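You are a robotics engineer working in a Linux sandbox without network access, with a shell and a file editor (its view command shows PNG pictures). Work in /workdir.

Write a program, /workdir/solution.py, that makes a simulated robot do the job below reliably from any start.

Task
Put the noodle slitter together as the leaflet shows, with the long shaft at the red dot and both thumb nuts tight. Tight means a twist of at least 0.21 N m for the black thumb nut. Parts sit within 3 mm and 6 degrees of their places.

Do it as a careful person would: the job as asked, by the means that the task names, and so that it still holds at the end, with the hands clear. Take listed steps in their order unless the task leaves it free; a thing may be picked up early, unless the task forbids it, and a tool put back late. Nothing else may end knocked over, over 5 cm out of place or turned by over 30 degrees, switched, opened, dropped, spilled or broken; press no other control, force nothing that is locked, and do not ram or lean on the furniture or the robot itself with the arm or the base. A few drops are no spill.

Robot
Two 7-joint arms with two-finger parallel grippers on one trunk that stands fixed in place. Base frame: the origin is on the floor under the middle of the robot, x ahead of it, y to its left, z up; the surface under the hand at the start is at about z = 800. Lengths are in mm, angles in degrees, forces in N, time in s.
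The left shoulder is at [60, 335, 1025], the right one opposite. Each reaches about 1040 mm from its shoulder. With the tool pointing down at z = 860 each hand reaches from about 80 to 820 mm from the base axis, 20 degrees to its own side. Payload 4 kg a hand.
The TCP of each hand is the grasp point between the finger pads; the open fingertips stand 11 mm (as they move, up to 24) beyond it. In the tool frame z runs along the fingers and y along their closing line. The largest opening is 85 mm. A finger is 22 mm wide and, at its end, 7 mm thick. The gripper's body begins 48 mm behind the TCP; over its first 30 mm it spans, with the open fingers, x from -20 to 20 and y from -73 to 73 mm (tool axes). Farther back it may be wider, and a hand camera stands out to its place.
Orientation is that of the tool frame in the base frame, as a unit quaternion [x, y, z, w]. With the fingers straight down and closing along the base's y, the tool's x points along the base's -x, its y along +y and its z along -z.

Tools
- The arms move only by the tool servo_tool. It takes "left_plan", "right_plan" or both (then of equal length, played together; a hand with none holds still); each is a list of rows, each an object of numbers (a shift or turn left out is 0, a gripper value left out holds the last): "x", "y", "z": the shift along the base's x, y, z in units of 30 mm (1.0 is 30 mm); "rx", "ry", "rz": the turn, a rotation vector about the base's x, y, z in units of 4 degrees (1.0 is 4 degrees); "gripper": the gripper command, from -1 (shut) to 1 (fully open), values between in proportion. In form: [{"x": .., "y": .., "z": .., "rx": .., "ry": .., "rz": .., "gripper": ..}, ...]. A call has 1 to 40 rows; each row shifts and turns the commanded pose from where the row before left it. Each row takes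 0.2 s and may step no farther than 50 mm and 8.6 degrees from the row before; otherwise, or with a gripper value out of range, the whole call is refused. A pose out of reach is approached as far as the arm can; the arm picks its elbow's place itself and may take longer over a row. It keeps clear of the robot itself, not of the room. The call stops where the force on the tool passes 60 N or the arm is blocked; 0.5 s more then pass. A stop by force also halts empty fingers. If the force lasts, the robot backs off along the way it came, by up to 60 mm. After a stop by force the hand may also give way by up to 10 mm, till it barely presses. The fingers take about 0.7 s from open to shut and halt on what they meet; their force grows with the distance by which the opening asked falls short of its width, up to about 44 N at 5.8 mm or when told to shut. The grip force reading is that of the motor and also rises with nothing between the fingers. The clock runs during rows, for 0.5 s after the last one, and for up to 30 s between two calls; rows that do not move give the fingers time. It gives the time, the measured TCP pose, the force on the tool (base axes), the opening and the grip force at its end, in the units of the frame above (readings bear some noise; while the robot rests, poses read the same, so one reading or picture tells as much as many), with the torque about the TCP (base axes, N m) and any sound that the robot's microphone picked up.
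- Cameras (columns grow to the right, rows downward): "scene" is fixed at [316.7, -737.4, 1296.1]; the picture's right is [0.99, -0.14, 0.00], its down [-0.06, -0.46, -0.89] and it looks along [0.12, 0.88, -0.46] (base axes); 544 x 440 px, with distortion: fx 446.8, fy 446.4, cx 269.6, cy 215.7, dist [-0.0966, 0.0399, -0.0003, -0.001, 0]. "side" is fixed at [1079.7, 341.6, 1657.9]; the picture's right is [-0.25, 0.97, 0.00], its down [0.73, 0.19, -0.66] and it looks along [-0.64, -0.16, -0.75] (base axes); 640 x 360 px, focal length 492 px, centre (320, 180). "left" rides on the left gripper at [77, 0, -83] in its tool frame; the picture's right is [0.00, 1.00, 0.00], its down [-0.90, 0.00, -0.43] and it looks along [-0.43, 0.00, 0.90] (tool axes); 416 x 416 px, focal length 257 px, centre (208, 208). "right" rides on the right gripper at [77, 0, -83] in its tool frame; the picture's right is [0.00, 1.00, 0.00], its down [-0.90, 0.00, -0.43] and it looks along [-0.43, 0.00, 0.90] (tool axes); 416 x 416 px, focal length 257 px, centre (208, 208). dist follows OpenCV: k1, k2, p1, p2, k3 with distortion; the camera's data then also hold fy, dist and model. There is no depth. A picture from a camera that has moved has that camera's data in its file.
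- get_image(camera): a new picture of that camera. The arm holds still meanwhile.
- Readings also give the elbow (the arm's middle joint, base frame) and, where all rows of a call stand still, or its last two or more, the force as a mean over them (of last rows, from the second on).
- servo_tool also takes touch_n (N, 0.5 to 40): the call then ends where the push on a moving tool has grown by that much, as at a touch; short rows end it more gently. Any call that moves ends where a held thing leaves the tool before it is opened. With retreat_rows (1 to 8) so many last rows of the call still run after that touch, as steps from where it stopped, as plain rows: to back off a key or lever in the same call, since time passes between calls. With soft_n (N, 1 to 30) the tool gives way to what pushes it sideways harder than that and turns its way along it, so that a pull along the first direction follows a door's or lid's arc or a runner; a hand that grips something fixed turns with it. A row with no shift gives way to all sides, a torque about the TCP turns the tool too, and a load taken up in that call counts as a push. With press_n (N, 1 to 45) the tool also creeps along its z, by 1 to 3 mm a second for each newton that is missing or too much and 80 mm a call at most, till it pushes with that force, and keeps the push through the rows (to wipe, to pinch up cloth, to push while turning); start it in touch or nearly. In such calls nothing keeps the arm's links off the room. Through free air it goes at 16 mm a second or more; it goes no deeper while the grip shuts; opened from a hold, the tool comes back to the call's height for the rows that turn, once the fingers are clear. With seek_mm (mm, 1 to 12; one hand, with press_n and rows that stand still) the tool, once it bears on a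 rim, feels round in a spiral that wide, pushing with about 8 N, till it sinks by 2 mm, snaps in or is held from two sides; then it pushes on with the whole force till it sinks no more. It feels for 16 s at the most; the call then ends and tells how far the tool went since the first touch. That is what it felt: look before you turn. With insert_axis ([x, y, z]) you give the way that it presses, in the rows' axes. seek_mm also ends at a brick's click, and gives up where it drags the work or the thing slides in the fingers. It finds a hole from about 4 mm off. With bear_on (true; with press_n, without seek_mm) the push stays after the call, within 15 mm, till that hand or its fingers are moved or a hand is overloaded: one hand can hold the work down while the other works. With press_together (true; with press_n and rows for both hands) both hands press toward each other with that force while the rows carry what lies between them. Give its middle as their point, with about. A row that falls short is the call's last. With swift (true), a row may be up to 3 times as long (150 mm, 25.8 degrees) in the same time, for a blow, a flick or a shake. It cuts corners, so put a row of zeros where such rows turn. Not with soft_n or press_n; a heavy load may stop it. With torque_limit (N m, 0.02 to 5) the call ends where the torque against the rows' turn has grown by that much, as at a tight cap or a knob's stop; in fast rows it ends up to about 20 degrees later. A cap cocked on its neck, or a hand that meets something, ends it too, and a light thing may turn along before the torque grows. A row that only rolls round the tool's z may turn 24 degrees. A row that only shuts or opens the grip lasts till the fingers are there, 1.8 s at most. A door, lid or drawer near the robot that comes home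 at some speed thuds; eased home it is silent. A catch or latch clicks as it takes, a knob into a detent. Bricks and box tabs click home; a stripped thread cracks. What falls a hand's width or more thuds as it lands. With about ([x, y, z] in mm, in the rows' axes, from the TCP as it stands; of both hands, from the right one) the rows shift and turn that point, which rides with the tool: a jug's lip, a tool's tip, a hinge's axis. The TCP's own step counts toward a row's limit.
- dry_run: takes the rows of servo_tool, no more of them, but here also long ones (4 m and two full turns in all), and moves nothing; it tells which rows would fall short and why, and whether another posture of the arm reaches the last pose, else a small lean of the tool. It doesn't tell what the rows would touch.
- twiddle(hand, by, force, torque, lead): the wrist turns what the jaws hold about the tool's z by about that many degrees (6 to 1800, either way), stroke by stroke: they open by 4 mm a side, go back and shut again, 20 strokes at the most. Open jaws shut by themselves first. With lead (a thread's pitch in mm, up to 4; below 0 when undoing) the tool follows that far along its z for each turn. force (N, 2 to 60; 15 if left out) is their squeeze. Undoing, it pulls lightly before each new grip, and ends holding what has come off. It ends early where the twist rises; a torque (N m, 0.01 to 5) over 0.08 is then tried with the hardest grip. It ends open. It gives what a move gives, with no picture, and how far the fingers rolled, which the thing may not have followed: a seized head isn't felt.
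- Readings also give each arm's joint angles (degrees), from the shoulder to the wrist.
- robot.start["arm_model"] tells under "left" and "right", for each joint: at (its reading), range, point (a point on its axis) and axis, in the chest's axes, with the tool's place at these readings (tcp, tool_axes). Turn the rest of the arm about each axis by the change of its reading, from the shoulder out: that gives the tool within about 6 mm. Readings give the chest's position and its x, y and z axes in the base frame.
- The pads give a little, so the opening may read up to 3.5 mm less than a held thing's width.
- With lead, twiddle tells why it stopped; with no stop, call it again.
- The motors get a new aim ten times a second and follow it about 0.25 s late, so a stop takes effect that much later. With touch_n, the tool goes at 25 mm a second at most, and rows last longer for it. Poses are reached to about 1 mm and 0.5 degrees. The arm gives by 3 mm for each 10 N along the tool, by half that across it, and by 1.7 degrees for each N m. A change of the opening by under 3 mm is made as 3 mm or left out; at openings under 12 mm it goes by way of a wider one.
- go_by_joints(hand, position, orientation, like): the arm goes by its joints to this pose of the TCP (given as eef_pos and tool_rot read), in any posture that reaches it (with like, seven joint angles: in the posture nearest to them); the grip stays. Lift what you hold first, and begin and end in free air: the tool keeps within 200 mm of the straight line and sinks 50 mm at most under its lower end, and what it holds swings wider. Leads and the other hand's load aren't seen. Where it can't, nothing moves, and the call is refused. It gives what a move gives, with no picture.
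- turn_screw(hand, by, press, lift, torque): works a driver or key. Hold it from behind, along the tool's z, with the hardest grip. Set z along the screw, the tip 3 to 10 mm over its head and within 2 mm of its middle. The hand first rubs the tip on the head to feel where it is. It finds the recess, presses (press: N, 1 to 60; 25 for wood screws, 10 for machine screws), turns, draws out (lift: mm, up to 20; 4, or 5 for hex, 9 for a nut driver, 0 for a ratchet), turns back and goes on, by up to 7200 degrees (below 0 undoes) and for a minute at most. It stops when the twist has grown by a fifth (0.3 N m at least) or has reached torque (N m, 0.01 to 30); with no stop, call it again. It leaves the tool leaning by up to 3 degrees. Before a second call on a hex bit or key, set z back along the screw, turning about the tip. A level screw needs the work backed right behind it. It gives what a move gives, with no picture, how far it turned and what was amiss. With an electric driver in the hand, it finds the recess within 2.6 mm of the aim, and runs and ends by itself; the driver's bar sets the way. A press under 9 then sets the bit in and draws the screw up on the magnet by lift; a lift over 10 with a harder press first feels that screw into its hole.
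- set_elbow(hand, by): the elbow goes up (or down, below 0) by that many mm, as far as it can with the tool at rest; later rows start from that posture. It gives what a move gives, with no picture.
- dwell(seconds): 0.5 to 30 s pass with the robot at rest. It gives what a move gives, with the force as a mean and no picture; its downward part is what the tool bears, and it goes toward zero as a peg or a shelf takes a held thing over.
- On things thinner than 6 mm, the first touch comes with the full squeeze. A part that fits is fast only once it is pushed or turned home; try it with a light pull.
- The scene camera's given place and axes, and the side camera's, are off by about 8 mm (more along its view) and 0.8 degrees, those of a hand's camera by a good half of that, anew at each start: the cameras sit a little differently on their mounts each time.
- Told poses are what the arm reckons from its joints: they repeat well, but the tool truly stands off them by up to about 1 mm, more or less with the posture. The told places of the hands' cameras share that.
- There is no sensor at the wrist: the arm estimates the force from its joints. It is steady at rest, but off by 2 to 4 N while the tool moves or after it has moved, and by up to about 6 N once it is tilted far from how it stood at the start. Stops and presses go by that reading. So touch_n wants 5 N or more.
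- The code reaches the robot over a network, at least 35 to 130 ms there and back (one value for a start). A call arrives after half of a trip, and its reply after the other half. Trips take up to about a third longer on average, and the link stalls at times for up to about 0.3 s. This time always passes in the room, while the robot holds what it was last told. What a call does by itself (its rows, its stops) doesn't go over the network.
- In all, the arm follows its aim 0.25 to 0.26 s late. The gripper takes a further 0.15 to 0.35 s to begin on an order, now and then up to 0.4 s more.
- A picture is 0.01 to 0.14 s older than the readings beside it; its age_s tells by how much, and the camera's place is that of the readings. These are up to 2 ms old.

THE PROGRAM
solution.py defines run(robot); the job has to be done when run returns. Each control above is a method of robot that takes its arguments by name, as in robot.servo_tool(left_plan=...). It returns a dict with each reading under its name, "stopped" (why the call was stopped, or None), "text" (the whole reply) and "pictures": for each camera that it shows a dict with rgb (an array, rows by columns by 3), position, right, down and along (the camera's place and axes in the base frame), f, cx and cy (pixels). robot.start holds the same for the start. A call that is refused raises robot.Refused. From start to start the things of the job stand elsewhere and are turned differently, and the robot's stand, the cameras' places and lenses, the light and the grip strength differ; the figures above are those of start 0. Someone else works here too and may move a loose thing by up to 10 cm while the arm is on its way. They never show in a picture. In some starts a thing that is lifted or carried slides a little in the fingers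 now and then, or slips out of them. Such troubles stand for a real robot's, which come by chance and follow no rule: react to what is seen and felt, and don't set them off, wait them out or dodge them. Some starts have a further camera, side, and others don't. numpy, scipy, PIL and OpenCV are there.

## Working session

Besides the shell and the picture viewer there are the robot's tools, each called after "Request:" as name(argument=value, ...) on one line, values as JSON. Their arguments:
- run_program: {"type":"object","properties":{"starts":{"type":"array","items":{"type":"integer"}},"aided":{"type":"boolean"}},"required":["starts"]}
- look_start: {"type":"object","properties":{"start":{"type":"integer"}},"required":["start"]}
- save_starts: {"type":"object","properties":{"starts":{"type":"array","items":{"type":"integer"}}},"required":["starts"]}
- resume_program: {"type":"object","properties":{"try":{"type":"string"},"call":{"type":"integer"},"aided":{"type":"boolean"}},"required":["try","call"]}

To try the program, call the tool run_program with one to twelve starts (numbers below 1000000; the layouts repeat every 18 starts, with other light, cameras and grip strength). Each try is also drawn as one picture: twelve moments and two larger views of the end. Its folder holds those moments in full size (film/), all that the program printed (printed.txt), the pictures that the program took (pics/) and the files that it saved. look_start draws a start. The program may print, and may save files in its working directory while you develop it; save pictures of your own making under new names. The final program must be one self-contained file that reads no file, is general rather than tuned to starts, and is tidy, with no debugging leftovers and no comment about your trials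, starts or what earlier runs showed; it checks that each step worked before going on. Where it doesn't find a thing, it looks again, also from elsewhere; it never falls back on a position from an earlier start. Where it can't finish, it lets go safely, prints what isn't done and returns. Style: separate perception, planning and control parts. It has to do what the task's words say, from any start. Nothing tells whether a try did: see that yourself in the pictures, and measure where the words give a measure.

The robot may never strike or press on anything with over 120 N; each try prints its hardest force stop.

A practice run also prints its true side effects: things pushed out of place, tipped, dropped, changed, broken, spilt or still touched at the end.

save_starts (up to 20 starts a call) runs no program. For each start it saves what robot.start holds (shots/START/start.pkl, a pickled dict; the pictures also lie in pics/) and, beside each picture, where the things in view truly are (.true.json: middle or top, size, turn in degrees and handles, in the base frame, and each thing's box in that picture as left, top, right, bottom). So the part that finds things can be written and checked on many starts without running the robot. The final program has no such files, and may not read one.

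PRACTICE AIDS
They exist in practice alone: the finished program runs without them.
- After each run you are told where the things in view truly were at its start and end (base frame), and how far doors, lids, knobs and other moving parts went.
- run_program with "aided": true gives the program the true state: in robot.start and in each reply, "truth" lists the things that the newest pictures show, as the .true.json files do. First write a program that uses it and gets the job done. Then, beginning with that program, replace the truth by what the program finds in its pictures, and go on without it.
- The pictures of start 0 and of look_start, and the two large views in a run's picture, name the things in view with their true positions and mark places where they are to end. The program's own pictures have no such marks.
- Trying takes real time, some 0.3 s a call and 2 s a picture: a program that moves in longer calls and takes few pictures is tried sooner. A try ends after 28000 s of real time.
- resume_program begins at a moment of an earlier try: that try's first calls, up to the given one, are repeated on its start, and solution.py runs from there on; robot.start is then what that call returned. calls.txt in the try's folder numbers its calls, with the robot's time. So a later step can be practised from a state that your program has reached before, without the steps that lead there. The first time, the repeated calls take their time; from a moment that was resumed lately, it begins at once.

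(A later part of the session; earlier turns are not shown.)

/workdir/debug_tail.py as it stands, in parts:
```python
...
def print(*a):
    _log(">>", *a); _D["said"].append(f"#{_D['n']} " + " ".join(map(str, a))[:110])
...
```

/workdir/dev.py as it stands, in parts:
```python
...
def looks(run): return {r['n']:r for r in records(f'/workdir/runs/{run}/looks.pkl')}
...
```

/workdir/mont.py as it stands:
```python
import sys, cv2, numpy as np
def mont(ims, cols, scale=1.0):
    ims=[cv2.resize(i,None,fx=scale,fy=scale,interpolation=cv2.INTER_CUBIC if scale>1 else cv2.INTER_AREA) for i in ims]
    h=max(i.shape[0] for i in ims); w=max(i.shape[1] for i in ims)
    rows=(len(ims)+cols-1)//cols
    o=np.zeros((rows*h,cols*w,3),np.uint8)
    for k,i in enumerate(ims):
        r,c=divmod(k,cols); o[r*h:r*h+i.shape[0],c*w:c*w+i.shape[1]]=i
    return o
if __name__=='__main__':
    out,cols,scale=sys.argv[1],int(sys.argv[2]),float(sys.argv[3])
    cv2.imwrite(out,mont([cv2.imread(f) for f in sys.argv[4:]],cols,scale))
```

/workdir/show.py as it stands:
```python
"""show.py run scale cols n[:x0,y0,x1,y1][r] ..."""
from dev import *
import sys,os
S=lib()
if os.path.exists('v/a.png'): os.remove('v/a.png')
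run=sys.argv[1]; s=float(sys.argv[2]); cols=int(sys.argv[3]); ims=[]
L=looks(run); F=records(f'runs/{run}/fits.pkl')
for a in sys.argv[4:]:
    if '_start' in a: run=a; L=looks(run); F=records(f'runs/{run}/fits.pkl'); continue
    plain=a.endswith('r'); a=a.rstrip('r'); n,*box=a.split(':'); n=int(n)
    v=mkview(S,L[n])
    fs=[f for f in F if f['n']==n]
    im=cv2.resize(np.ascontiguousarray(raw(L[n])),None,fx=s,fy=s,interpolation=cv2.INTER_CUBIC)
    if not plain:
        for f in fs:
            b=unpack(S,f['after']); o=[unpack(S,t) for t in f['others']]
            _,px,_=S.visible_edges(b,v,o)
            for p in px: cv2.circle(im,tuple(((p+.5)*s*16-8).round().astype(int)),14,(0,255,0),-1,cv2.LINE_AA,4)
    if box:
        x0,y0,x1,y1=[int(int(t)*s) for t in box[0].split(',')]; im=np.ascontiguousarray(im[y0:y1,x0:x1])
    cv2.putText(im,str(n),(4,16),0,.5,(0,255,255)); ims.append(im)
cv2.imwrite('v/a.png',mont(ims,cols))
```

Request:
run_program(starts=[18,19,20,21,22,23,24,25], aided=true)

```text
start 18: the program ran to its end; ended at 698 s after 393 calls; force stops 0; side effects: none; picture: runs/013_start18/film.png
truly, at the start (base frame, mm): slitter frame middle [541.0, 164.0, 865.0], turned -45.0 degrees; short shaft middle [581.0, 546.0, 861.0], turned -71.0 degrees; long shaft middle [598.0, 499.0, 871.0], turned -71.0 degrees; steel slitting ring middle [489.0, 529.0, 806.0], turned 142.0 degrees; blue spacer middle [709.0, -89.0, 806.0], turned 47.0 degrees; steel slitting ring middle [368.0, 583.0, 806.0], turned 44.0 degrees; blue spacer middle [391.0, 139.0, 806.0], turned 16.0 degrees; steel slitting ring middle [313.0, 341.0, 806.0], turned -176.0 degrees; blue spacer middle [522.0, -183.0, 806.0], turned -134.0 degrees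; steel slitting ring middle [394.0, 57.0, 806.0], turned 100.0 degrees; blue spacer middle [339.0, -235.0, 806.0], turned 144.0 degrees; steel slitting ring middle [560.0, 628.0, 806.0], turned 157.0 degrees; blue spacer middle [317.0, 178.0, 806.0], turned 18.0 degrees; red gear middle [362.0, -84.0, 806.0], turned -10.0 degrees; red gear middle [406.0, -276.0, 806.0], turned -110.0 degrees; bearing plate middle [542.0, -46.0, 805.0], turned 92.0 degrees
truly, at the end (base frame, mm): slitter frame middle [541.0, 164.0, 865.0], turned -45.0 degrees; short shaft middle [528.0, 178.0, 869.0], turned -72.0 degrees; long shaft middle [555.0, 149.0, 879.0], turned -131.0 degrees; steel slitting ring middle [528.0, 178.0, 856.0], turned 65.0 degrees; blue spacer middle [709.0, -89.0, 806.0], turned 47.0 degrees; steel slitting ring middle [555.0, 149.0, 869.0], turned -53.0 degrees; blue spacer middle [555.0, 150.0, 832.0], turned -2.0 degrees; steel slitting ring middle [555.0, 149.0, 844.0], turned 141.0 degrees; blue spacer middle [556.0, 150.0, 857.0], turned -99.0 degrees; steel slitting ring middle [528.0, 178.0, 832.0], turned 98.0 degrees; blue spacer middle [339.0, -235.0, 806.0], turned 144.0 degrees; steel slitting ring middle [560.0, 628.0, 806.0], turned 157.0 degrees; blue spacer middle [528.0, 178.0, 844.0], turned 18.0 degrees; red gear middle [362.0, -84.0, 806.0], turned -10.0 degrees; red gear middle [406.0, -276.0, 806.0], turned -110.0 degrees; bearing plate middle [542.0, -46.0, 805.0], turned 92.0 degrees
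#181 Trouble with the ring: the ring slipped out of the fingers
#225 Trouble with the spacer: the spacer is not where it was
#252 Trouble with the spacer: the spacer is not where it was
#298 Trouble with the spacer: the spacer is not where it was
#344 Trouble with the spacer: the spacer is not where it was
#390 Trouble with the spacer: the spacer is not where it was
#390 Stopped: the spacer could not be fitted
#393 Not fitted: spacer, ring, spacer, gear, gear, plate, bush, bush, nut, nut, crank
END calls 393 t 697.8 seeks []

start 19: the program ran to its end; ended at 593 s after 237 calls; force stops 0; side effects: none; picture: runs/013_start19/film.png
truly, at the start (base frame, mm): slitter frame middle [563.0, 165.0, 865.0], turned 3.0 degrees; short shaft middle [611.0, 427.0, 861.0], turned -93.0 degrees; long shaft middle [608.0, 378.0, 871.0], turned -93.0 degrees; steel slitting ring middle [335.0, 209.0, 806.0], turned -110.0 degrees; blue spacer middle [383.0, 132.0, 806.0], turned 65.0 degrees; steel slitting ring middle [455.0, 389.0, 806.0], turned -11.0 degrees; blue spacer middle [624.0, -188.0, 806.0], turned 114.0 degrees; steel slitting ring middle [365.0, 314.0, 806.0], turned -127.0 degrees; blue spacer middle [361.0, -159.0, 806.0], turned -132.0 degrees; steel slitting ring middle [523.0, 497.0, 806.0], turned -9.0 degrees; blue spacer middle [436.0, -255.0, 806.0], turned -37.0 degrees; steel slitting ring middle [441.0, 564.0, 806.0], turned -135.0 degrees; blue spacer middle [451.0, -3.0, 806.0], turned 8.0 degrees; red gear middle [588.0, -89.0, 806.0], turned 14.0 degrees; red gear middle [409.0, -372.0, 806.0], turned 147.0 degrees; bearing plate middle [614.0, -318.0, 805.0], turned 83.0 degrees
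truly, at the end (base frame, mm): slitter frame middle [563.0, 165.0, 865.0], turned 3.0 degrees; short shaft middle [543.0, 164.0, 869.0], turned -149.0 degrees; long shaft middle [652.0, 200.0, 821.0], turned -59.0 degrees; steel slitting ring middle [335.0, 209.0, 806.0], turned -110.0 degrees; blue spacer middle [383.0, 132.0, 806.0], turned 65.0 degrees; steel slitting ring middle [455.0, 389.0, 806.0], turned -11.0 degrees; blue spacer middle [624.0, -188.0, 806.0], turned 114.0 degrees; steel slitting ring middle [365.0, 314.0, 806.0], turned -127.0 degrees; blue spacer middle [361.0, -159.0, 806.0], turned -132.0 degrees; steel slitting ring middle [523.0, 497.0, 806.0], turned -9.0 degrees; blue spacer middle [436.0, -255.0, 806.0], turned -37.0 degrees; steel slitting ring middle [441.0, 564.0, 806.0], turned -135.0 degrees; blue spacer middle [451.0, -3.0, 806.0], turned 8.0 degrees; red gear middle [588.0, -89.0, 806.0], turned 14.0 degrees; red gear middle [409.0, -372.0, 806.0], turned 147.0 degrees; bearing plate middle [614.0, -318.0, 805.0], turned 83.0 degrees
#71 Trouble with the long shaft: the long shaft did not go on
#97 Trouble with the long shaft: the long shaft did not go on
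#143 Trouble with the long shaft: the long shaft did not go on
#194 Trouble with the long shaft: the long shaft is not at its place
#234 Trouble with the long shaft: no long shaft is in sight
#234 Stopped: the long shaft could not be fitted
#237 Not fitted: long shaft, ring, spacer, ring, spacer, ring, spacer, ring, spacer, ring, spacer, gear, gear, plat
END calls 237 t 593.0 seeks [1, 1, 1, 1]

start 20: the program ran to its end; ended at 1086 s after 536 calls; force stops 0; side effects: none; picture: runs/013_start20/film.png
truly, at the start (base frame, mm): slitter frame middle [431.0, 238.0, 865.0], turned -67.0 degrees; short shaft middle [563.0, 588.0, 861.0], turned -77.0 degrees; long shaft middle [573.0, 539.0, 871.0], turned -77.0 degrees; steel slitting ring middle [243.0, 433.0, 806.0], turned 151.0 degrees; blue spacer middle [616.0, 170.0, 806.0], turned -21.0 degrees; steel slitting ring middle [364.0, 582.0, 806.0], turned 84.0 degrees; blue spacer middle [453.0, 87.0, 806.0], turned -90.0 degrees; steel slitting ring middle [295.0, 592.0, 806.0], turned -85.0 degrees; blue spacer middle [271.0, 180.0, 806.0], turned 45.0 degrees; steel slitting ring middle [363.0, 670.0, 806.0], turned -12.0 degrees; blue spacer middle [283.0, -51.0, 806.0], turned 112.0 degrees; steel slitting ring middle [346.0, 442.0, 806.0], turned -69.0 degrees; blue spacer middle [376.0, 69.0, 806.0], turned 71.0 degrees; red gear middle [548.0, 37.0, 806.0], turned 147.0 degrees; red gear middle [269.0, 111.0, 806.0], turned 54.0 degrees; bearing plate middle [443.0, -68.0, 805.0], turned 76.0 degrees
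truly, at the end (base frame, mm): slitter frame middle [431.0, 238.0, 865.0], turned -66.0 degrees; short shaft middle [424.0, 254.0, 869.0], turned 144.0 degrees; long shaft middle [450.0, 283.0, 832.0], turned 116.0 degrees; steel slitting ring middle [424.0, 255.0, 854.0], turned 53.0 degrees; blue spacer middle [616.0, 170.0, 806.0], turned -21.0 degrees; steel slitting ring middle [430.0, 175.0, 820.0], turned 7.0 degrees; blue spacer middle [466.0, 195.0, 820.0], turned 106.0 degrees; steel slitting ring middle [518.0, 185.0, 815.0], turned -108.0 degrees; blue spacer middle [428.0, 217.0, 833.0], turned 0.0 degrees; steel slitting ring middle [453.0, 199.0, 839.0], turned -116.0 degrees; blue spacer middle [283.0, -51.0, 806.0], turned 112.0 degrees; steel slitting ring middle [424.0, 255.0, 842.0], turned -143.0 degrees; blue spacer middle [376.0, 69.0, 806.0], turned 71.0 degrees; red gear middle [548.0, 37.0, 806.0], turned 147.0 degrees; red gear middle [269.0, 111.0, 806.0], turned 54.0 degrees; bearing plate middle [443.0, -68.0, 805.0], turned 76.0 degrees
#285 Trouble with the spacer: the spacer is not at its place
#353 Trouble with the ring: the ring is not at its place
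#395 Trouble with the ring: the ring is not at its place
#453 Trouble with the ring: the ring is not at its place
#493 Trouble with the ring: no ring is in sight
#533 Trouble with the ring: no ring is in sight
#533 Stopped: the ring could not be fitted
#536 Not fitted: ring, spacer, ring, spacer, ring, spacer, ring, spacer, gear, gear, plate, bush, bush, nut, nut, c
END calls 536 t 1086.2 seeks [1]

start 21: the program ran to its end; ended at 777 s after 374 calls; force stops 0; side effects: none; picture: runs/013_start21/film.png
truly, at the start (base frame, mm): slitter frame middle [429.0, 92.0, 865.0], turned 78.0 degrees; short shaft middle [484.0, 576.0, 861.0], turned -86.0 degrees; long shaft middle [488.0, 526.0, 871.0], turned -86.0 degrees; steel slitting ring middle [606.0, 327.0, 806.0], turned -63.0 degrees; blue spacer middle [442.0, -119.0, 806.0], turned -53.0 degrees; steel slitting ring middle [399.0, 525.0, 806.0], turned -124.0 degrees; blue spacer middle [265.0, 7.0, 806.0], turned -66.0 degrees; steel slitting ring middle [244.0, 606.0, 806.0], turned 11.0 degrees; blue spacer middle [320.0, 115.0, 806.0], turned 104.0 degrees; steel slitting ring middle [387.0, 380.0, 806.0], turned 149.0 degrees; blue spacer middle [438.0, 268.0, 806.0], turned 68.0 degrees; steel slitting ring middle [578.0, 404.0, 806.0], turned -11.0 degrees; blue spacer middle [479.0, -198.0, 806.0], turned -169.0 degrees; red gear middle [582.0, 101.0, 806.0], turned 96.0 degrees; red gear middle [370.0, -160.0, 806.0], turned -48.0 degrees; bearing plate middle [580.0, -44.0, 805.0], turned -92.0 degrees
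truly, at the end (base frame, mm): slitter frame middle [429.0, 92.0, 865.0], turned 78.0 degrees; short shaft middle [424.0, 73.0, 869.0], turned 96.0 degrees; long shaft middle [433.0, 112.0, 879.0], turned 142.0 degrees; steel slitting ring middle [433.0, 112.0, 844.0], turned 44.0 degrees; blue spacer middle [442.0, -119.0, 806.0], turned -53.0 degrees; steel slitting ring middle [399.0, 525.0, 806.0], turned -124.0 degrees; blue spacer middle [265.0, 7.0, 806.0], turned -66.0 degrees; steel slitting ring middle [244.0, 606.0, 806.0], turned 11.0 degrees; blue spacer middle [433.0, 112.0, 832.0], turned 95.0 degrees; steel slitting ring middle [425.0, 73.0, 832.0], turned 76.0 degrees; blue spacer middle [425.0, 73.0, 844.0], turned -58.0 degrees; steel slitting ring middle [424.0, 73.0, 856.0], turned -128.0 degrees; blue spacer middle [479.0, -198.0, 806.0], turned -169.0 degrees; red gear middle [582.0, 101.0, 806.0], turned 96.0 degrees; red gear middle [370.0, -160.0, 806.0], turned -48.0 degrees; bearing plate middle [580.0, -44.0, 805.0], turned -92.0 degrees
#140 Trouble with the spacer: the fingers missed the spacer
#207 Trouble with the spacer: the fingers missed the spacer
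#236 Trouble with the spacer: the fingers missed the spacer
#281 Trouble with the spacer: the fingers missed the spacer
#326 Trouble with the spacer: the fingers missed the spacer
#371 Trouble with the spacer: the fingers missed the spacer
#371 Stopped: the spacer could not be fitted
#374 Not fitted: spacer, ring, spacer, ring, spacer, gear, gear, plate, bush, bush, nut, nut, crank
END calls 374 t 776.8 seeks []

start 22: the program ran to its end; ended at 1372 s after 555 calls; force stops 0; side effects: none; picture: runs/013_start22/film.png
truly, at the start (base frame, mm): slitter frame middle [503.0, 239.0, 865.0], turned 8.0 degrees; short shaft middle [557.0, 500.0, 861.0], turned -83.0 degrees; long shaft middle [563.0, 450.0, 871.0], turned -83.0 degrees; steel slitting ring middle [295.0, 584.0, 806.0], turned 178.0 degrees; blue spacer middle [268.0, 79.0, 806.0], turned -147.0 degrees; steel slitting ring middle [385.0, 535.0, 806.0], turned -107.0 degrees; blue spacer middle [408.0, 41.0, 806.0], turned 41.0 degrees; steel slitting ring middle [447.0, 399.0, 806.0], turned 148.0 degrees; blue spacer middle [602.0, 43.0, 806.0], turned -88.0 degrees; steel slitting ring middle [355.0, 374.0, 806.0], turned 68.0 degrees; blue spacer middle [471.0, -210.0, 806.0], turned -171.0 degrees; steel slitting ring middle [656.0, 560.0, 806.0], turned -33.0 degrees; blue spacer middle [310.0, -171.0, 806.0], turned -42.0 degrees; red gear middle [404.0, -28.0, 806.0], turned -143.0 degrees; red gear middle [425.0, 123.0, 806.0], turned 29.0 degrees; bearing plate middle [571.0, -51.0, 805.0], turned 176.0 degrees
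truly, at the end (base frame, mm): slitter frame middle [503.0, 239.0, 865.0], turned 8.0 degrees; short shaft middle [483.0, 236.0, 869.0], turned -151.0 degrees; long shaft middle [522.0, 241.0, 879.0], turned -103.0 degrees; steel slitting ring middle [483.0, 236.0, 881.0], turned 143.0 degrees; blue spacer middle [522.0, 241.0, 857.0], turned -101.0 degrees; steel slitting ring middle [483.0, 236.0, 856.0], turned -126.0 degrees; blue spacer middle [483.0, 236.0, 844.0], turned 92.0 degrees; steel slitting ring middle [483.0, 236.0, 832.0], turned 145.0 degrees; blue spacer middle [523.0, 241.0, 832.0], turned -42.0 degrees; steel slitting ring middle [522.0, 241.0, 844.0], turned 56.0 degrees; blue spacer middle [483.0, 236.0, 869.0], turned -103.0 degrees; steel slitting ring middle [522.0, 241.0, 869.0], turned -38.0 degrees; blue spacer middle [522.0, 241.0, 881.0], turned 25.0 degrees; red gear middle [522.0, 241.0, 893.0], turned -83.0 degrees; red gear middle [483.0, 236.0, 893.0], turned 86.0 degrees; bearing plate middle [502.0, 239.0, 907.0], turned -172.0 degrees
#408 Trouble with the crank: the crank is not at its place
#432 Trouble with the crank: no crank is in sight
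#472 Trouble with the crank: no crank is in sight
#512 Trouble with the crank: no crank is in sight
#552 Trouble with the crank: no crank is in sight
#552 Stopped: the crank could not be fitted
#555 Not fitted: crank
END calls 555 t 1371.6 seeks []

start 23: the program ran to its end; ended at 985 s after 553 calls; force stops 0; side effects: none; picture: runs/013_start23/film.png
truly, at the start (base frame, mm): slitter frame middle [444.0, 220.0, 865.0], turned -175.0 degrees; short shaft middle [615.0, 524.0, 861.0], turned -121.0 degrees; long shaft middle [590.0, 481.0, 871.0], turned -121.0 degrees; steel slitting ring middle [650.0, 308.0, 806.0], turned 146.0 degrees; blue spacer middle [683.0, 204.0, 806.0], turned 163.0 degrees; steel slitting ring middle [347.0, 582.0, 806.0], turned -171.0 degrees; blue spacer middle [513.0, -143.0, 806.0], turned 142.0 degrees; steel slitting ring middle [539.0, 675.0, 806.0], turned -39.0 degrees; blue spacer middle [681.0, -148.0, 806.0], turned -10.0 degrees; steel slitting ring middle [397.0, 446.0, 806.0], turned -118.0 degrees; blue spacer middle [610.0, 177.0, 806.0], turned 94.0 degrees; steel slitting ring middle [807.0, 534.0, 806.0], turned -90.0 degrees; blue spacer middle [457.0, -82.0, 806.0], turned 157.0 degrees; red gear middle [383.0, 341.0, 806.0], turned -117.0 degrees; red gear middle [435.0, 29.0, 806.0], turned -46.0 degrees; bearing plate middle [558.0, 39.0, 805.0], turned -105.0 degrees
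truly, at the end (base frame, mm): slitter frame middle [444.0, 220.0, 865.0], turned -175.0 degrees; short shaft middle [463.0, 221.0, 869.0], turned -160.0 degrees; long shaft middle [424.0, 218.0, 879.0], turned -129.0 degrees; steel slitting ring middle [464.0, 222.0, 832.0], turned 150.0 degrees; blue spacer middle [463.0, 221.0, 844.0], turned -28.0 degrees; steel slitting ring middle [463.0, 221.0, 856.0], turned 148.0 degrees; blue spacer middle [463.0, 221.0, 869.0], turned -167.0 degrees; steel slitting ring middle [424.0, 218.0, 869.0], turned -68.0 degrees; blue spacer middle [424.0, 218.0, 881.0], turned 49.0 degrees; steel slitting ring middle [424.0, 218.0, 844.0], turned -135.0 degrees; blue spacer middle [424.0, 218.0, 832.0], turned 77.0 degrees; steel slitting ring middle [463.0, 221.0, 881.0], turned -102.0 degrees; blue spacer middle [424.0, 218.0, 857.0], turned -156.0 degrees; red gear middle [463.0, 220.0, 893.0], turned -118.0 degrees; red gear middle [424.0, 218.0, 893.0], turned -1.0 degrees; bearing plate middle [558.0, 39.0, 805.0], turned -105.0 degrees
#338 Trouble with the gear: the gear stands 10 mm too high
#373 Trouble with the plate: the fingers missed the plate
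#403 Trouble with the plate: the fingers missed the plate
#452 Trouble with the plate: the fingers missed the plate
#501 Trouble with the plate: the fingers missed the plate
#550 Trouble with the plate: the fingers missed the plate
#550 Stopped: the plate could not be fitted
#553 Not fitted: plate, bush, bush, nut, nut, crank
END calls 553 t 984.7 seeks []

start 24: the program ran to its end; ended at 638 s after 278 calls; force stops 0; side effects: none; picture: runs/013_start24/film.png
truly, at the start (base frame, mm): slitter frame middle [547.0, 94.0, 865.0], turned -30.0 degrees; short shaft middle [646.0, 457.0, 861.0], turned -87.0 degrees; long shaft middle [649.0, 408.0, 871.0], turned -87.0 degrees; steel slitting ring middle [494.0, 523.0, 806.0], turned 49.0 degrees; blue spacer middle [507.0, -148.0, 806.0], turned 3.0 degrees; steel slitting ring middle [434.0, 320.0, 806.0], turned -6.0 degrees; blue spacer middle [460.0, -350.0, 806.0], turned 31.0 degrees; steel slitting ring middle [356.0, 416.0, 806.0], turned -27.0 degrees; blue spacer middle [363.0, -235.0, 806.0], turned -40.0 degrees; steel slitting ring middle [492.0, 433.0, 806.0], turned 76.0 degrees; blue spacer middle [521.0, 292.0, 806.0], turned -145.0 degrees; steel slitting ring middle [401.0, 156.0, 806.0], turned -90.0 degrees; blue spacer middle [408.0, -140.0, 806.0], turned 29.0 degrees; red gear middle [645.0, -154.0, 806.0], turned -54.0 degrees; red gear middle [710.0, -233.0, 806.0], turned 130.0 degrees; bearing plate middle [493.0, -54.0, 805.0], turned 9.0 degrees
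truly, at the end (base frame, mm): slitter frame middle [547.0, 94.0, 865.0], turned -30.0 degrees; short shaft middle [529.0, 104.0, 869.0], turned 164.0 degrees; long shaft middle [564.0, 84.0, 879.0], turned -117.0 degrees; steel slitting ring middle [494.0, 523.0, 806.0], turned 49.0 degrees; blue spacer middle [507.0, -148.0, 806.0], turned 3.0 degrees; steel slitting ring middle [435.0, 324.0, 806.0], turned -7.0 degrees; blue spacer middle [460.0, -350.0, 806.0], turned 31.0 degrees; steel slitting ring middle [356.0, 416.0, 806.0], turned -27.0 degrees; blue spacer middle [363.0, -235.0, 806.0], turned -40.0 degrees; steel slitting ring middle [492.0, 433.0, 806.0], turned 76.0 degrees; blue spacer middle [521.0, 292.0, 806.0], turned -145.0 degrees; steel slitting ring middle [315.0, 195.0, 806.0], turned -82.0 degrees; blue spacer middle [408.0, -140.0, 806.0], turned 29.0 degrees; red gear middle [645.0, -154.0, 806.0], turned -54.0 degrees; red gear middle [710.0, -233.0, 806.0], turned 130.0 degrees; bearing plate middle [493.0, -54.0, 805.0], turned 9.0 degrees
#56 Trouble with the short shaft: the short shaft did not go on
#111 Trouble with the ring: the fingers missed the ring
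#140 Trouble with the ring: the fingers missed the ring
#185 Trouble with the ring: the fingers missed the ring
#230 Trouble with the ring: the fingers missed the ring
#275 Trouble with the ring: the fingers missed the ring
#275 Stopped: the ring could not be fitted
#278 Not fitted: ring, spacer, ring, spacer, ring, spacer, ring, spacer, ring, spacer, gear, gear, plate, bush, bus
END calls 278 t 637.9 seeks [0, 0]

start 25: the program ran to its end; ended at 1527 s after 565 calls; force stops 0; side effects: none; picture: runs/013_start25/film.png
truly, at the start (base frame, mm): slitter frame middle [485.0, 187.0, 865.0], turned -94.0 degrees; short shaft middle [584.0, 458.0, 861.0], turned -66.0 degrees; long shaft middle [604.0, 413.0, 871.0], turned -66.0 degrees; steel slitting ring middle [323.0, 230.0, 806.0], turned -90.0 degrees; blue spacer middle [548.0, 57.0, 806.0], turned -88.0 degrees; steel slitting ring middle [532.0, 612.0, 806.0], turned -121.0 degrees; blue spacer middle [341.0, -101.0, 806.0], turned 92.0 degrees; steel slitting ring middle [321.0, 533.0, 806.0], turned 66.0 degrees; blue spacer middle [604.0, 44.0, 806.0], turned 4.0 degrees; steel slitting ring middle [344.0, 403.0, 806.0], turned 134.0 degrees; blue spacer middle [527.0, -146.0, 806.0], turned 152.0 degrees; steel slitting ring middle [657.0, 209.0, 806.0], turned -58.0 degrees; blue spacer middle [407.0, -123.0, 806.0], turned 142.0 degrees; red gear middle [502.0, -8.0, 806.0], turned 71.0 degrees; red gear middle [475.0, -262.0, 806.0], turned 4.0 degrees; bearing plate middle [673.0, -209.0, 805.0], turned 36.0 degrees
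truly, at the end (base frame, mm): slitter frame middle [485.0, 187.0, 865.0], turned -94.0 degrees; short shaft middle [487.0, 206.0, 869.0], turned -116.0 degrees; long shaft middle [483.0, 167.0, 879.0], turned -172.0 degrees; steel slitting ring middle [487.0, 207.0, 832.0], turned -165.0 degrees; blue spacer middle [483.0, 167.0, 832.0], turned -153.0 degrees; steel slitting ring middle [487.0, 206.0, 881.0], turned 115.0 degrees; blue spacer middle [487.0, 206.0, 869.0], turned 72.0 degrees; steel slitting ring middle [483.0, 167.0, 869.0], turned -59.0 degrees; blue spacer middle [487.0, 206.0, 844.0], turned -59.0 degrees; steel slitting ring middle [487.0, 206.0, 856.0], turned 24.0 degrees; blue spacer middle [484.0, 167.0, 881.0], turned 98.0 degrees; steel slitting ring middle [483.0, 167.0, 844.0], turned -2.0 degrees; blue spacer middle [483.0, 167.0, 857.0], turned 102.0 degrees; red gear middle [487.0, 206.0, 893.0], turned 7.0 degrees; red gear middle [484.0, 167.0, 893.0], turned -28.0 degrees; bearing plate middle [485.0, 186.0, 907.0], turned -94.0 degrees
#420 Trouble with the crank: the crank did not go on
#441 Trouble with the crank: the top of the long shaft is not to be seen
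#483 Trouble with the crank: the crank did not go on
#520 Trouble with the crank: the top of the long shaft is not to be seen
#557 Trouble with the crank: the top of the long shaft is not to be seen
#557 Stopped: the crank could not be fitted
#565 Not fitted: crank
END calls 565 t 1527.4 seeks [14, 19, 19]
```

```bash
cd /workdir/runs && sed -n '/step 7 build/,/#260/p' 013_start18/log.txt | cut -c1-230 | head -50; grep -n -B9 -A3 "slipped" 013_start18/log.txt | cut -c1-260
```

```text
== call 153 t=301.4 step 7 build spacer
  fit#155 refit_loose spacer m=0.85 pos [ 521.81 -183.03  799.79] d [-0.29  1.2   0.  ] yaw -0.0 (-0.0) tilt 0.0 TRUE [522.0, -183.0, 806.0] foot 800.0 yaw -134.0 tilt 0
  #157 servo_tool {'touch_n': 8.0} pos [522.1, -183.1, 826.2] F [0.8, 0.6, 1.3] Tz 0.27 w 50.0 stop=  
  #158 grip 0 -> 32.1 pos [ 522.  -183.1  826.2]
  fit#161 find_load spacer m=0.63 pos [534.58 170.03 959.09] d [-0.28 -0.28  0.  ] yaw 29.8 (+0.0) tilt 0.5 TRUE [535.0, 170.0, 966.0] foot 959.0 yaw -104.0 tilt 0
  fit#161 find_load spacer m=0.72 pos [534.64 169.9  959.63] d [-0.21 -0.4   0.54] yaw 29.8 (+0.0) tilt 1.4 TRUE [535.0, 170.0, 966.0] foot 959.0 yaw -104.0 tilt 0
  fit#161 refit_frame frame m=0.73 pos [541.39 163.22 799.79] d [-0.05  0.03  0.  ] yaw -45.5 (-0.1) tilt 0.0 TRUE [541.0, 164.0, 865.0] foot 800.0 yaw -45.0 tilt 0
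  tip#161 square tip m=0.75 off [-0.63  0.09  0.  ] yaw -40.5
  #167 line_up in 5: err [ 0.08 -0.19  0.3 ] yaw 0.12 lean 0.0
  #168 servo_tool {'touch_n': 6} pos [555.9, 149.8, 960.5] F [0.7, 1.0, 0.0] Tz -0.01 w 32.1 stop=  
  #169 servo_tool {'touch_n': 8.0} pos [556.2, 149.6, 899.5] F [-0.5, 0.5, 1.0] Tz 0.33 w 32.1 stop=  
  release spacer at [19.9   0.54 73.3 ]
  #170 grip 48 -> 48.9 pos [556.1 149.6 899.6]
  fit#173 refit_frame frame m=0.67 pos [541.24 163.64 799.79] d [-0.15  0.42  0.  ] yaw -45.3 (+0.1) tilt 0.0 TRUE [541.0, 164.0, 865.0] foot 800.0 yaw -45.0 tilt 0
  fit#173 shows_built spacer m=0.69 pos [555.76 148.6  852.11] d [ 0.47 -0.8   1.92] yaw -45.4 (+0.0) tilt 0.3 TRUE [556.0, 150.0, 857.0] foot 850.0 yaw -99.0 tilt 0
== call 173 t=331.2 step 8 build ring
  fit#175 refit_loose ring m=0.79 pos [367.91 583.01 799.79] d [-0.78 -0.81  0.  ] yaw -0.0 (+0.0) tilt 0.0 TRUE [368.0, 583.0, 806.0] foot 800.0 yaw 44.0 tilt 0
  #177 servo_tool {'touch_n': 8.0} pos [368.5, 583.4, 824.3] F [-0.2, 1.9, -0.6] Tz -0.19 w 64.5 stop=  
  #178 grip 0 -> 45.9 pos [368.3 583.4 824.3]
  #180 servo_tool {} pos [368.5, 583.1, 933.3] F [1.2, 0.9, -0.4] Tz 0.05 w 10.0 stop=row 4 (left hand): the held thing left the tool  
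>> Trouble with the ring: the ring slipped out of the fingers
== call 181 t=344.5 step 8 recover 1
  #182 grip 85 -> 85.3 pos [ 330.3 -480.3 1119.7]
  #183 grip 16 -> 15.9 pos [368.6 583.3 933.4]
  stock table 799.8 (array([541.66, 162.58, 799.79]), -45.4) (array([601.56, 489.26, 799.79]), -70.6) 12 built 8 lack {}
  fit#203 refit_frame frame m=0.67 pos [541.75 163.17 799.79] d [0.09 0.59 0.  ] yaw -45.4 (+0.0) tilt 0.0 TRUE [541.0, 164.0, 865.0] foot 800.0 yaw -45.0 tilt 0
  fit#203 shows_built ring m=0.39 pos [556.18 147.96 860.65] d [ 0.38 -0.98 -1.74] yaw -45.4 (+0.0) tilt 0.3 TRUE [555.0, 149.0, 844.0] foot 838.0 yaw 141.0 tilt 0
  fit#205 refit_frame frame m=0.70 pos [541.64 163.06 799.79] d [-0.11 -0.11  0.  ] yaw -45.5 (-0.2) tilt 0.0 TRUE [541.0, 164.0, 865.0] foot 800.0 yaw -45.0 tilt 0
  fit#205 shows_built ring m=0.38 pos [556.05 148.45 860.17] d [ 0.36 -0.37 -2.22] yaw -45.4 (-0.0) tilt 0.5 TRUE [555.0, 149.0, 844.0] foot 838.0 yaw 141.0 tilt 0
  fit#207 refit_loose ring m=0.77 pos [368.39 582.64 799.79] d [0.43 0.56 0.  ] yaw 0.0 (-0.0) tilt 0.0 TRUE [368.0, 583.0, 806.0] foot 800.0 yaw 40.0 tilt 0
  #209 servo_tool {'touch_n': 8.0} pos [368.4, 583.2, 824.4] F [-0.6, 1.4, -0.4] Tz 0.18 w 64.5 stop=  
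  #210 grip 0 -> 45.6 pos [368.2 583.3 824.4]
  fit#213 find_load ring m=0.47 pos [533.88 169.62 959.39] d [-0.23 -0.23  0.  ] yaw -90.3 (+0.0) tilt 0.5 TRUE [534.0, 170.0, 965.0] foot 959.0 yaw -51.0 tilt 1
  fit#213 find_load ring m=0.72 pos [533.93 169.55 960.35] d [-0.18 -0.3   0.96] yaw -90.3 (-0.0) tilt 0.8 TRUE [534.0, 170.0, 965.0] foot 959.0 yaw -51.0 tilt 1
  fit#213 refit_frame frame m=0.68 pos [541.17 163.31 799.79] d [-0.46  0.25  0.  ] yaw -45.6 (-0.3) tilt 0.0 TRUE [541.0, 164.0, 865.0] foot 800.0 yaw -45.0 tilt 0
  tip#213 square tip m=0.74 off [-0.53  0.03  0.  ] yaw -41.1
  #217 line_up in 3: err [ 0.26 -0.46 -0.2 ] yaw -0.27 lean -0.0
  #218 servo_tool {'touch_n': 6} pos [555.9, 150.4, 959.5] F [-0.2, 0.9, -0.3] Tz -0.15 w 45.6 stop=  
  #219 servo_tool {'touch_n': 8.0} pos [555.5, 148.6, 899.3] F [0.1, 2.0, -1.6] Tz 0.15 w 45.6 stop=  
  release ring at [20.23 -0.44 74.9 ]
  #220 grip 62 -> 62.1 pos [555.5 148.6 899.5]
  fit#223 refit_frame frame m=0.67 pos [541.6  163.17 799.79] d [ 0.42 -0.14  0.  ] yaw -45.3 (+0.0) tilt 0.0 TRUE [541.0, 164.0, 865.0] foot 800.0 yaw -45.0 tilt 0
  fit#223 shows_built ring m=0.74 pos [555.49 147.61 865.9 ] d [-0.16 -1.32  3.51] yaw -45.4 (-0.1) tilt 0.5 TRUE [555.0, 149.0, 869.0] foot 863.0 yaw -53.0 tilt 0
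== call 223 t=421.1 step 9 build spacer
>> Trouble with the spacer: the spacer is not where it was
== call 225 t=422.9 step 9 recover 1
  #226 grip 85 -> 85.3 pos [ 330.1 -479.5 1120.3]
  #227 grip 85 -> 84.8 pos [487.5  41.9 984.7]
  stock table 799.8 (array([541.6 , 163.17, 799.79]), -45.4) (array([601.56, 489.26, 799.79]), -70.6) 8 built 9 lack {'ring': 1, 'nut': 1, 'crank': 1}
  fit#248 refit_frame frame m=0.67 pos [541.57 162.84 799.79] d [-0.02 -0.32  0.  ] yaw -45.4 (-0.0) tilt 0.0 TRUE [541.0, 164.0, 865.0] foot 800.0 yaw -45.0 tilt 0
120-  release spacer at [19.9   0.54 73.3 ]
121-  #170 grip 48 -> 48.9 pos [556.1 149.6 899.6]
122-  fit#173 refit_frame frame m=0.67 pos [541.24 163.64 799.79] d [-0.15  0.42  0.  ] yaw -45.3 (+0.1) tilt 0.0 TRUE [541.0, 164.0, 865.0] foot 800.0 yaw -45.0 tilt 0
123-  fit#173 shows_built spacer m=0.69 pos [555.76 148.6  852.11] d [ 0.47 -0.8   1.92] yaw -45.4 (+0.0) tilt 0.3 TRUE [556.0, 150.0, 857.0] foot 850.0 yaw -99.0 tilt 0
124-== call 173 t=331.2 step 8 build ring
125-  fit#175 refit_loose ring m=0.79 pos [367.91 583.01 799.79] d [-0.78 -0.81  0.  ] yaw -0.0 (+0.0) tilt 0.0 TRUE [368.0, 583.0, 806.0] foot 800.0 yaw 44.0 tilt 0
126-  #177 servo_tool {'touch_n': 8.0} pos [368.5, 583.4, 824.3] F [-0.2, 1.9, -0.6] Tz -0.19 w 64.5 stop=  
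127-  #178 grip 0 -> 45.9 pos [368.3 583.4 824.3]
128-  #180 servo_tool {} pos [368.5, 583.1, 933.3] F [1.2, 0.9, -0.4] Tz 0.05 w 10.0 stop=row 4 (left hand): the held thing left the tool  
129:>> Trouble with the ring: the ring slipped out of the fingers
130-== call 181 t=344.5 step 8 recover 1
131-  #182 grip 85 -> 85.3 pos [ 330.3 -480.3 1119.7]
132-  #183 grip 16 -> 15.9 pos [368.6 583.3 933.4]
```

```bash
cd /workdir/runs && sed -n '/step 0 build/,/#200/p' 013_start19/log.txt | cut -c1-230 | head -70
```

```text
== call 39 t=107.3 step 0 build short shaft
  fit#41 refit_loose rack m=0.45 pos [607.75 368.15 800.09] d [-0.31 -0.61  0.  ] yaw -93.0 (-0.3) tilt 0.0
  fit#41 refit_loose short shaft m=0.54 pos [609.67 427.26 806.13] d [ 0.03  0.   -0.03] yaw -93.0 (+0.0) tilt 0.4 TRUE [611.0, 427.0, 861.0] foot 806.0 yaw -93.0 tilt 0
  #43 servo_tool {'touch_n': 8.0} pos [610.2, 428.2, 909.2] F [-0.7, 2.2, 0.9] Tz 0.08 w 30.4 stop=  
  #44 grip 0 -> 12.0 pos [610.2 428.3 909.5]
  fit#47 find_load short shaft m=0.60 pos [542.3  164.48 845.73] d [-0.01  0.23  0.  ] yaw -150.2 (+0.0) tilt 0.6 TRUE [544.0, 164.0, 900.0] foot 846.0 yaw -150.0 tilt 0
  fit#47 find_load short shaft m=0.63 pos [539.6  164.28 845.21] d [-2.71  0.03 -0.53] yaw -150.2 (+0.0) tilt 1.7 TRUE [544.0, 164.0, 900.0] foot 846.0 yaw -150.0 tilt 0
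  fit#47 refit_frame frame m=0.72 pos [563.5  165.08 800.09] d [-0.25 -0.56  0.  ] yaw 3.2 (+0.2) tilt 0.0 TRUE [563.0, 165.0, 865.0] foot 800.0 yaw 3.0 tilt 0
  #49 line_up in 1: err [-0.19  0.15 -0.46] yaw -0.09 lean -0.1
  #50 servo_tool {'touch_n': 6} pos [544.2, 163.5, 922.6] F [-1.7, 0.9, -0.3] Tz 0.07 w 12.0 stop=  
  #51 servo_tool {'touch_n': 8.0} pos [544.1, 164.3, 917.4] F [-0.6, 1.0, 1.4] Tz 0.13 w 12.0 stop=row 4 (left hand): TOUCH  
  release short shaft at [-20.19   0.65  13.94]
  #53 grip 28 -> 28.1 pos [544.2 164.3 917.4]
  fit#56 refit_frame frame m=0.67 pos [563.51 165.48 800.09] d [0.01 0.4  0.  ] yaw 3.0 (+0.1) tilt 0.0 TRUE [563.0, 165.0, 865.0] foot 800.0 yaw 3.0 tilt 0
  fit#56 shows_built short shaft m=0.62 pos [541.66 165.96 813.59] d [-1.88  1.53 -0.49] yaw 3.0 (-0.0) tilt 1.0 TRUE [543.0, 164.0, 869.0] foot 814.0 yaw -149.0 tilt 0
== call 56 t=152.3 step 1 build long shaft
  fit#58 refit_loose rack m=0.47 pos [607.78 368.31 800.09] d [0.02 0.16 0.  ] yaw -92.7 (+0.2) tilt 0.0
  fit#58 refit_loose long shaft m=0.66 pos [607.44 378.5  806.23] d [-0.    0.8  -0.05] yaw -92.7 (+0.0) tilt 0.3 TRUE [608.0, 378.0, 871.0] foot 806.0 yaw -93.0 tilt 0
  #60 servo_tool {'touch_n': 8.0} pos [607.0, 377.7, 923.3] F [-0.5, 0.1, 1.2] Tz 0.27 w 30.0 stop=  
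  #61 grip 0 -> 12.0 pos [607.  377.8 923.4]
  fit#64 find_load long shaft m=0.61 pos [583.7  166.12 845.64] d [-0.01  0.28  0.  ] yaw -90.0 (+0.0) tilt 0.5 TRUE [584.0, 165.0, 909.0] foot 845.0 yaw -90.0 tilt 0
  fit#64 find_load long shaft m=0.73 pos [587.18 166.45 845.82] d [3.47 0.61 0.18] yaw -90.0 (+0.0) tilt 1.4 TRUE [584.0, 165.0, 909.0] foot 845.0 yaw -90.0 tilt 0
  fit#64 refit_frame frame m=0.63 pos [562.94 164.86 800.09] d [-0.57 -0.61  0.  ] yaw 3.4 (+0.4) tilt 0.0 TRUE [563.0, 165.0, 865.0] foot 800.0 yaw 3.0 tilt 0
  #68 line_up in 3: err [ 0.24 -0.48  1.06] yaw -0.02 lean 1.1
  #69 servo_tool {'touch_n': 6} pos [581.1, 165.5, 943.4] F [1.0, -0.1, 0.4] Tz 0.14 w 12.0 stop=row 5 (left hand): TOUCH  
  #71 servo_tool {'press_n': 8, 'seek_mm': 3} pos [581.2, 163.9, 941.6] F [0.8, 4.4, 7.5] Tz 0.06 w 11.6 stop= ['ch: [-0.4, -2.0, -1.9]'] the left tool went since the first touch: [-0.4, -2.0, -1.9]
>> Trouble with the long shaft: the long shaft did not go on
== call 71 t=188.7 step 1 recover 1
  #72 grip 85 -> 85.2 pos [ 330.  -480.8 1120.2]
  stock table 800.1 (array([563.64, 165.45, 800.09]), 3.0) (array([607.55, 368.61, 800.09]), -92.7) 18 built 1 lack {'long shaft': 1}
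  fit#92 find_load long shaft m=0.61 pos [582.7  166.4  846.95] d [ 0.01 -0.14  0.  ] yaw -89.5 (+0.0) tilt 0.7 TRUE [581.0, 165.0, 913.0] foot 848.0 yaw -96.0 tilt 2
  fit#92 find_load long shaft m=0.71 pos [581.02 166.15 847.62] d [-1.68 -0.39  0.67] yaw -89.5 (-0.0) tilt 1.0 TRUE [581.0, 165.0, 913.0] foot 848.0 yaw -96.0 tilt 2
  fit#92 refit_frame frame m=0.65 pos [562.95 165.05 800.09] d [-0.69 -0.4   0.  ] yaw 3.3 (+0.3) tilt 0.0 TRUE [563.0, 165.0, 865.0] foot 800.0 yaw 3.0 tilt 0
  #94 line_up in 1: err [ 0.15  0.28 -0.04] yaw 0.30 lean 1.1
  #95 servo_tool {'touch_n': 6} pos [581.1, 165.9, 941.5] F [-1.1, 0.5, 1.1] Tz 0.28 w 11.6 stop=row 5 (left hand): TOUCH  
  #97 servo_tool {'press_n': 8, 'seek_mm': 3} pos [581.4, 163.6, 939.9] F [-0.5, 3.2, 7.4] Tz 0.03 w 11.6 stop= ['uch: [0.0, -2.5, -1.6]'] the left tool went since the first touch: [0.0, -2.5, -1.6]
>> Trouble with the long shaft: the long shaft did not go on
== call 97 t=256.5 step 1 recover 2
  #98 grip 85 -> 85.2 pos [ 329.4 -479.9 1120. ]
  stock table 800.1 (array([564.11, 165.23, 800.09]), 3.0) (array([608.14, 368.27, 800.09]), -92.7) 18 built 1 lack {'long shaft': 1}
  fit#134 find_load long shaft m=0.51 pos [584.3  165.14 846.34] d [ 0.02 -0.39  0.  ] yaw -90.1 (+0.0) tilt 0.6 TRUE [581.0, 164.0, 912.0] foot 847.0 yaw -98.0 tilt 4
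  fit#134 find_load long shaft m=0.68 pos [581.73 164.82 846.77] d [-2.56 -0.72  0.43] yaw -90.1 (-0.0) tilt 1.0 TRUE [581.0, 164.0, 912.0] foot 847.0 yaw -98.0 tilt 4
  fit#134 refit_frame frame m=0.67 pos [563.86 164.55 800.09] d [-0.25 -0.68  0.  ] yaw 3.3 (+0.3) tilt 0.0 TRUE [563.0, 165.0, 865.0] foot 800.0 yaw 3.0 tilt 0
  #140 line_up in 5: err [-0.25  0.34 -0.01] yaw 0.17 lean 0.3
  #141 servo_tool {'touch_n': 6} pos [582.6, 165.9, 941.6] F [-1.3, 1.4, 1.6] Tz 0.21 w 11.6 stop=row 5 (left hand): TOUCH  
  #143 servo_tool {'press_n': 8, 'seek_mm': 3} pos [582.8, 163.6, 939.7] F [0.3, 2.9, 9.4] Tz 0.05 w 11.6 stop= ['ch: [-0.3, -2.3, -1.8]'] the left tool went since the first touch: [-0.3, -2.3, -1.8]
>> Trouble with the long shaft: the long shaft did not go on
== call 143 t=375.1 step 1 recover 3
  #144 grip 85 -> 85.2 pos [ 329.6 -479.8 1120.1]
  stock table 800.1 (array([564.16, 165.18, 800.09]), 3.0) (array([608.53, 368.18, 800.09]), -92.8) 18 built 1 lack {'long shaft': 1}
  fit#180 find_load long shaft m=0.64 pos [585.21 167.09 846.37] d [-0.02  0.34  0.  ] yaw -90.2 (+0.0) tilt 0.5 TRUE [583.0, 166.0, 914.0] foot 849.0 yaw -97.0 tilt 3
  fit#180 find_load long shaft m=0.72 pos [584.18 167.15 847.17] d [-1.04  0.4   0.8 ] yaw -90.2 (-0.0) tilt 0.6 TRUE [583.0, 166.0, 914.0] foot 849.0 yaw -97.0 tilt 3
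  fit#180 refit_frame frame m=0.63 pos [563.74 164.73 800.09] d [-0.41 -0.45  0.  ] yaw 3.3 (+0.3) tilt 0.0 TRUE [563.0, 165.0, 865.0] foot 800.0 yaw 3.0 tilt 0
  #182 line_up in 1: err [-0.35 -0.3  -0.31] yaw 0.06 lean 0.3
  #183 servo_tool {'touch_n': 6} pos [583.7, 165.9, 939.8] F [0.1, -0.9, 2.3] Tz 0.27 w 11.6 stop=row 5 (left hand): TOUCH  
  #185 servo_tool {'press_n': 8, 'seek_mm': 3} pos [586.4, 165.2, 937.8] F [1.6, -0.2, 8.1] Tz 0.25 w 11.6 stop= ['uch: [2.4, -0.4, -1.8]'] the left tool went since the first touch: [2.4, -0.4, -1.8]
  #186 servo_tool {'touch_n': 8.0} pos [585.9, 165.3, 937.5] F [0.1, -1.0, 0.6] Tz 0.28 w 11.6 stop=row 3 (left hand): TOUCH  
  #188 servo_tool {'touch_n': 30.0} pos [585.0, 165.1, 929.6] F [0.9, 0.8, 16.7] Tz 0.26 w 11.6 stop=  
  release long shaft at [23.74 -1.44 12.91]
  #189 grip 28 -> 28.1 pos [584.7 164.9 929.6]
  fit#192 refit_frame frame m=0.63 pos [564.14 164.84 800.09] d [0.4  0.11 0.  ] yaw 3.1 (+0.1) tilt 0.0 TRUE [563.0, 165.0, 865.0] foot 800.0 yaw 3.0 tilt 0
  fit#192 shows_built long shaft m=0.17 pos [584.8  167.25 812.88] d [ 0.69  1.35 -1.21] yaw 3.3 (+0.3) tilt 1.3 TRUE [652.0, 200.0, 821.0] foot 803.0 yaw -59.0 tilt 100
  fit#194 refit_frame frame m=0.62 pos [563.92 164.88 800.09] d [-0.22  0.03  0.  ] yaw 3.2 (+0.1) tilt 0.0 TRUE [563.0, 165.0, 865.0] foot 800.0 yaw 3.0 tilt 0
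  fit#194 shows_built long shaft m=0.21 pos [584.68 165.11 813.27] d [ 0.79 -0.84 -0.81] yaw 2.9 (-0.2) tilt 0.9 TRUE [652.0, 200.0, 821.0] foot 803.0 yaw -59.0 tilt 100
>> Trouble with the long shaft: the long shaft is not at its place
== call 194 t=498.6 step 1 recover 4
  #195 grip 85 -> 85.2 pos [ 330.4 -480.  1120.2]
  #196 grip 85 -> 85.2 pos [582.9 190.8 985.3]
  stock table 800.1 (array([564.16, 165.08, 800.09]), 3.0) (array([608.56, 368.28, 800.09]), -92.8) 18 built 1 lack {'long shaft': 1}
  fit#232 refit_frame frame m=0.63 pos [563.81 164.86 800.09] d [-0.35 -0.22  0.  ] yaw 3.1 (+0.0) tilt 0.0 TRUE [563.0, 165.0, 865.0] foot 800.0 yaw 3.0 tilt 0
```

```bash
cd /workdir && python3 show.py 013_start19 5 4 47:170,150,246,300r 47:170,150,246,300 64:170,150,246,300r 64:170,150,246,300
```

```text
(no output)
```

View /workdir/v/a.png

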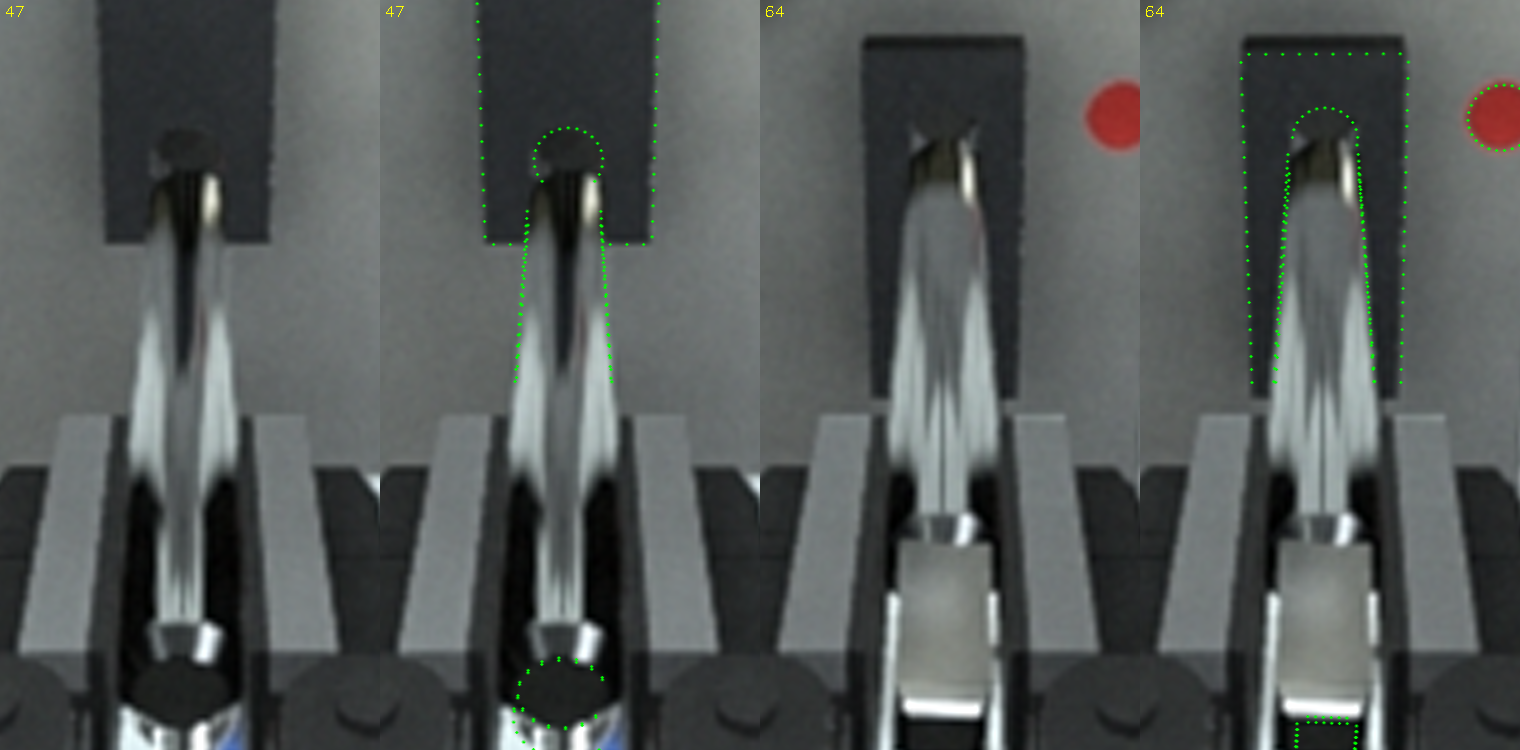

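```bash
cd /workdir && python3 -c "
from dev import *
for r in ('013_start19','013_start24'):
    print([(n,x['why'][:2],x['side'][0]) for n,x in looks(r).items() if 50<n<100])
"; python3 show.py 013_start19 5 5 80:170,150,246,300r 84:170,150,246,300r 88:170,150,246,300r 013_start24 66:170,150,246,300r 70:170,150,246,300r
```

```text
[(56, 'is', 'l'), (58, 'pi', 'l'), (64, 'si', 'l'), (75, 'to', 'r'), (77, 'to', 'r'), (80, 'to', 'l'), (82, 'to', 'l'), (84, 'to', 'l'), (86, 'to', 'l'), (88, 'to', 'l'), (90, 'to', 'l'), (92, 'si', 'l')]
[(60, 'to', 'r'), (62, 'to', 'r'), (65, 'to', 'l'), (67, 'to', 'l'), (69, 'to', 'l'), (71, 'to', 'l'), (73, 'to', 'l'), (75, 'to', 'l'), (77, 'si', 'l'), (89, 'is', 'l'), (91, 'pi', 'l'), (97, 'si', 'l')]Traceback (most recent call last):
  File "/workdir/show.py", line 11, in <module>
    v=mkview(S,L[n])
               ~^^^
KeyError: 66
```

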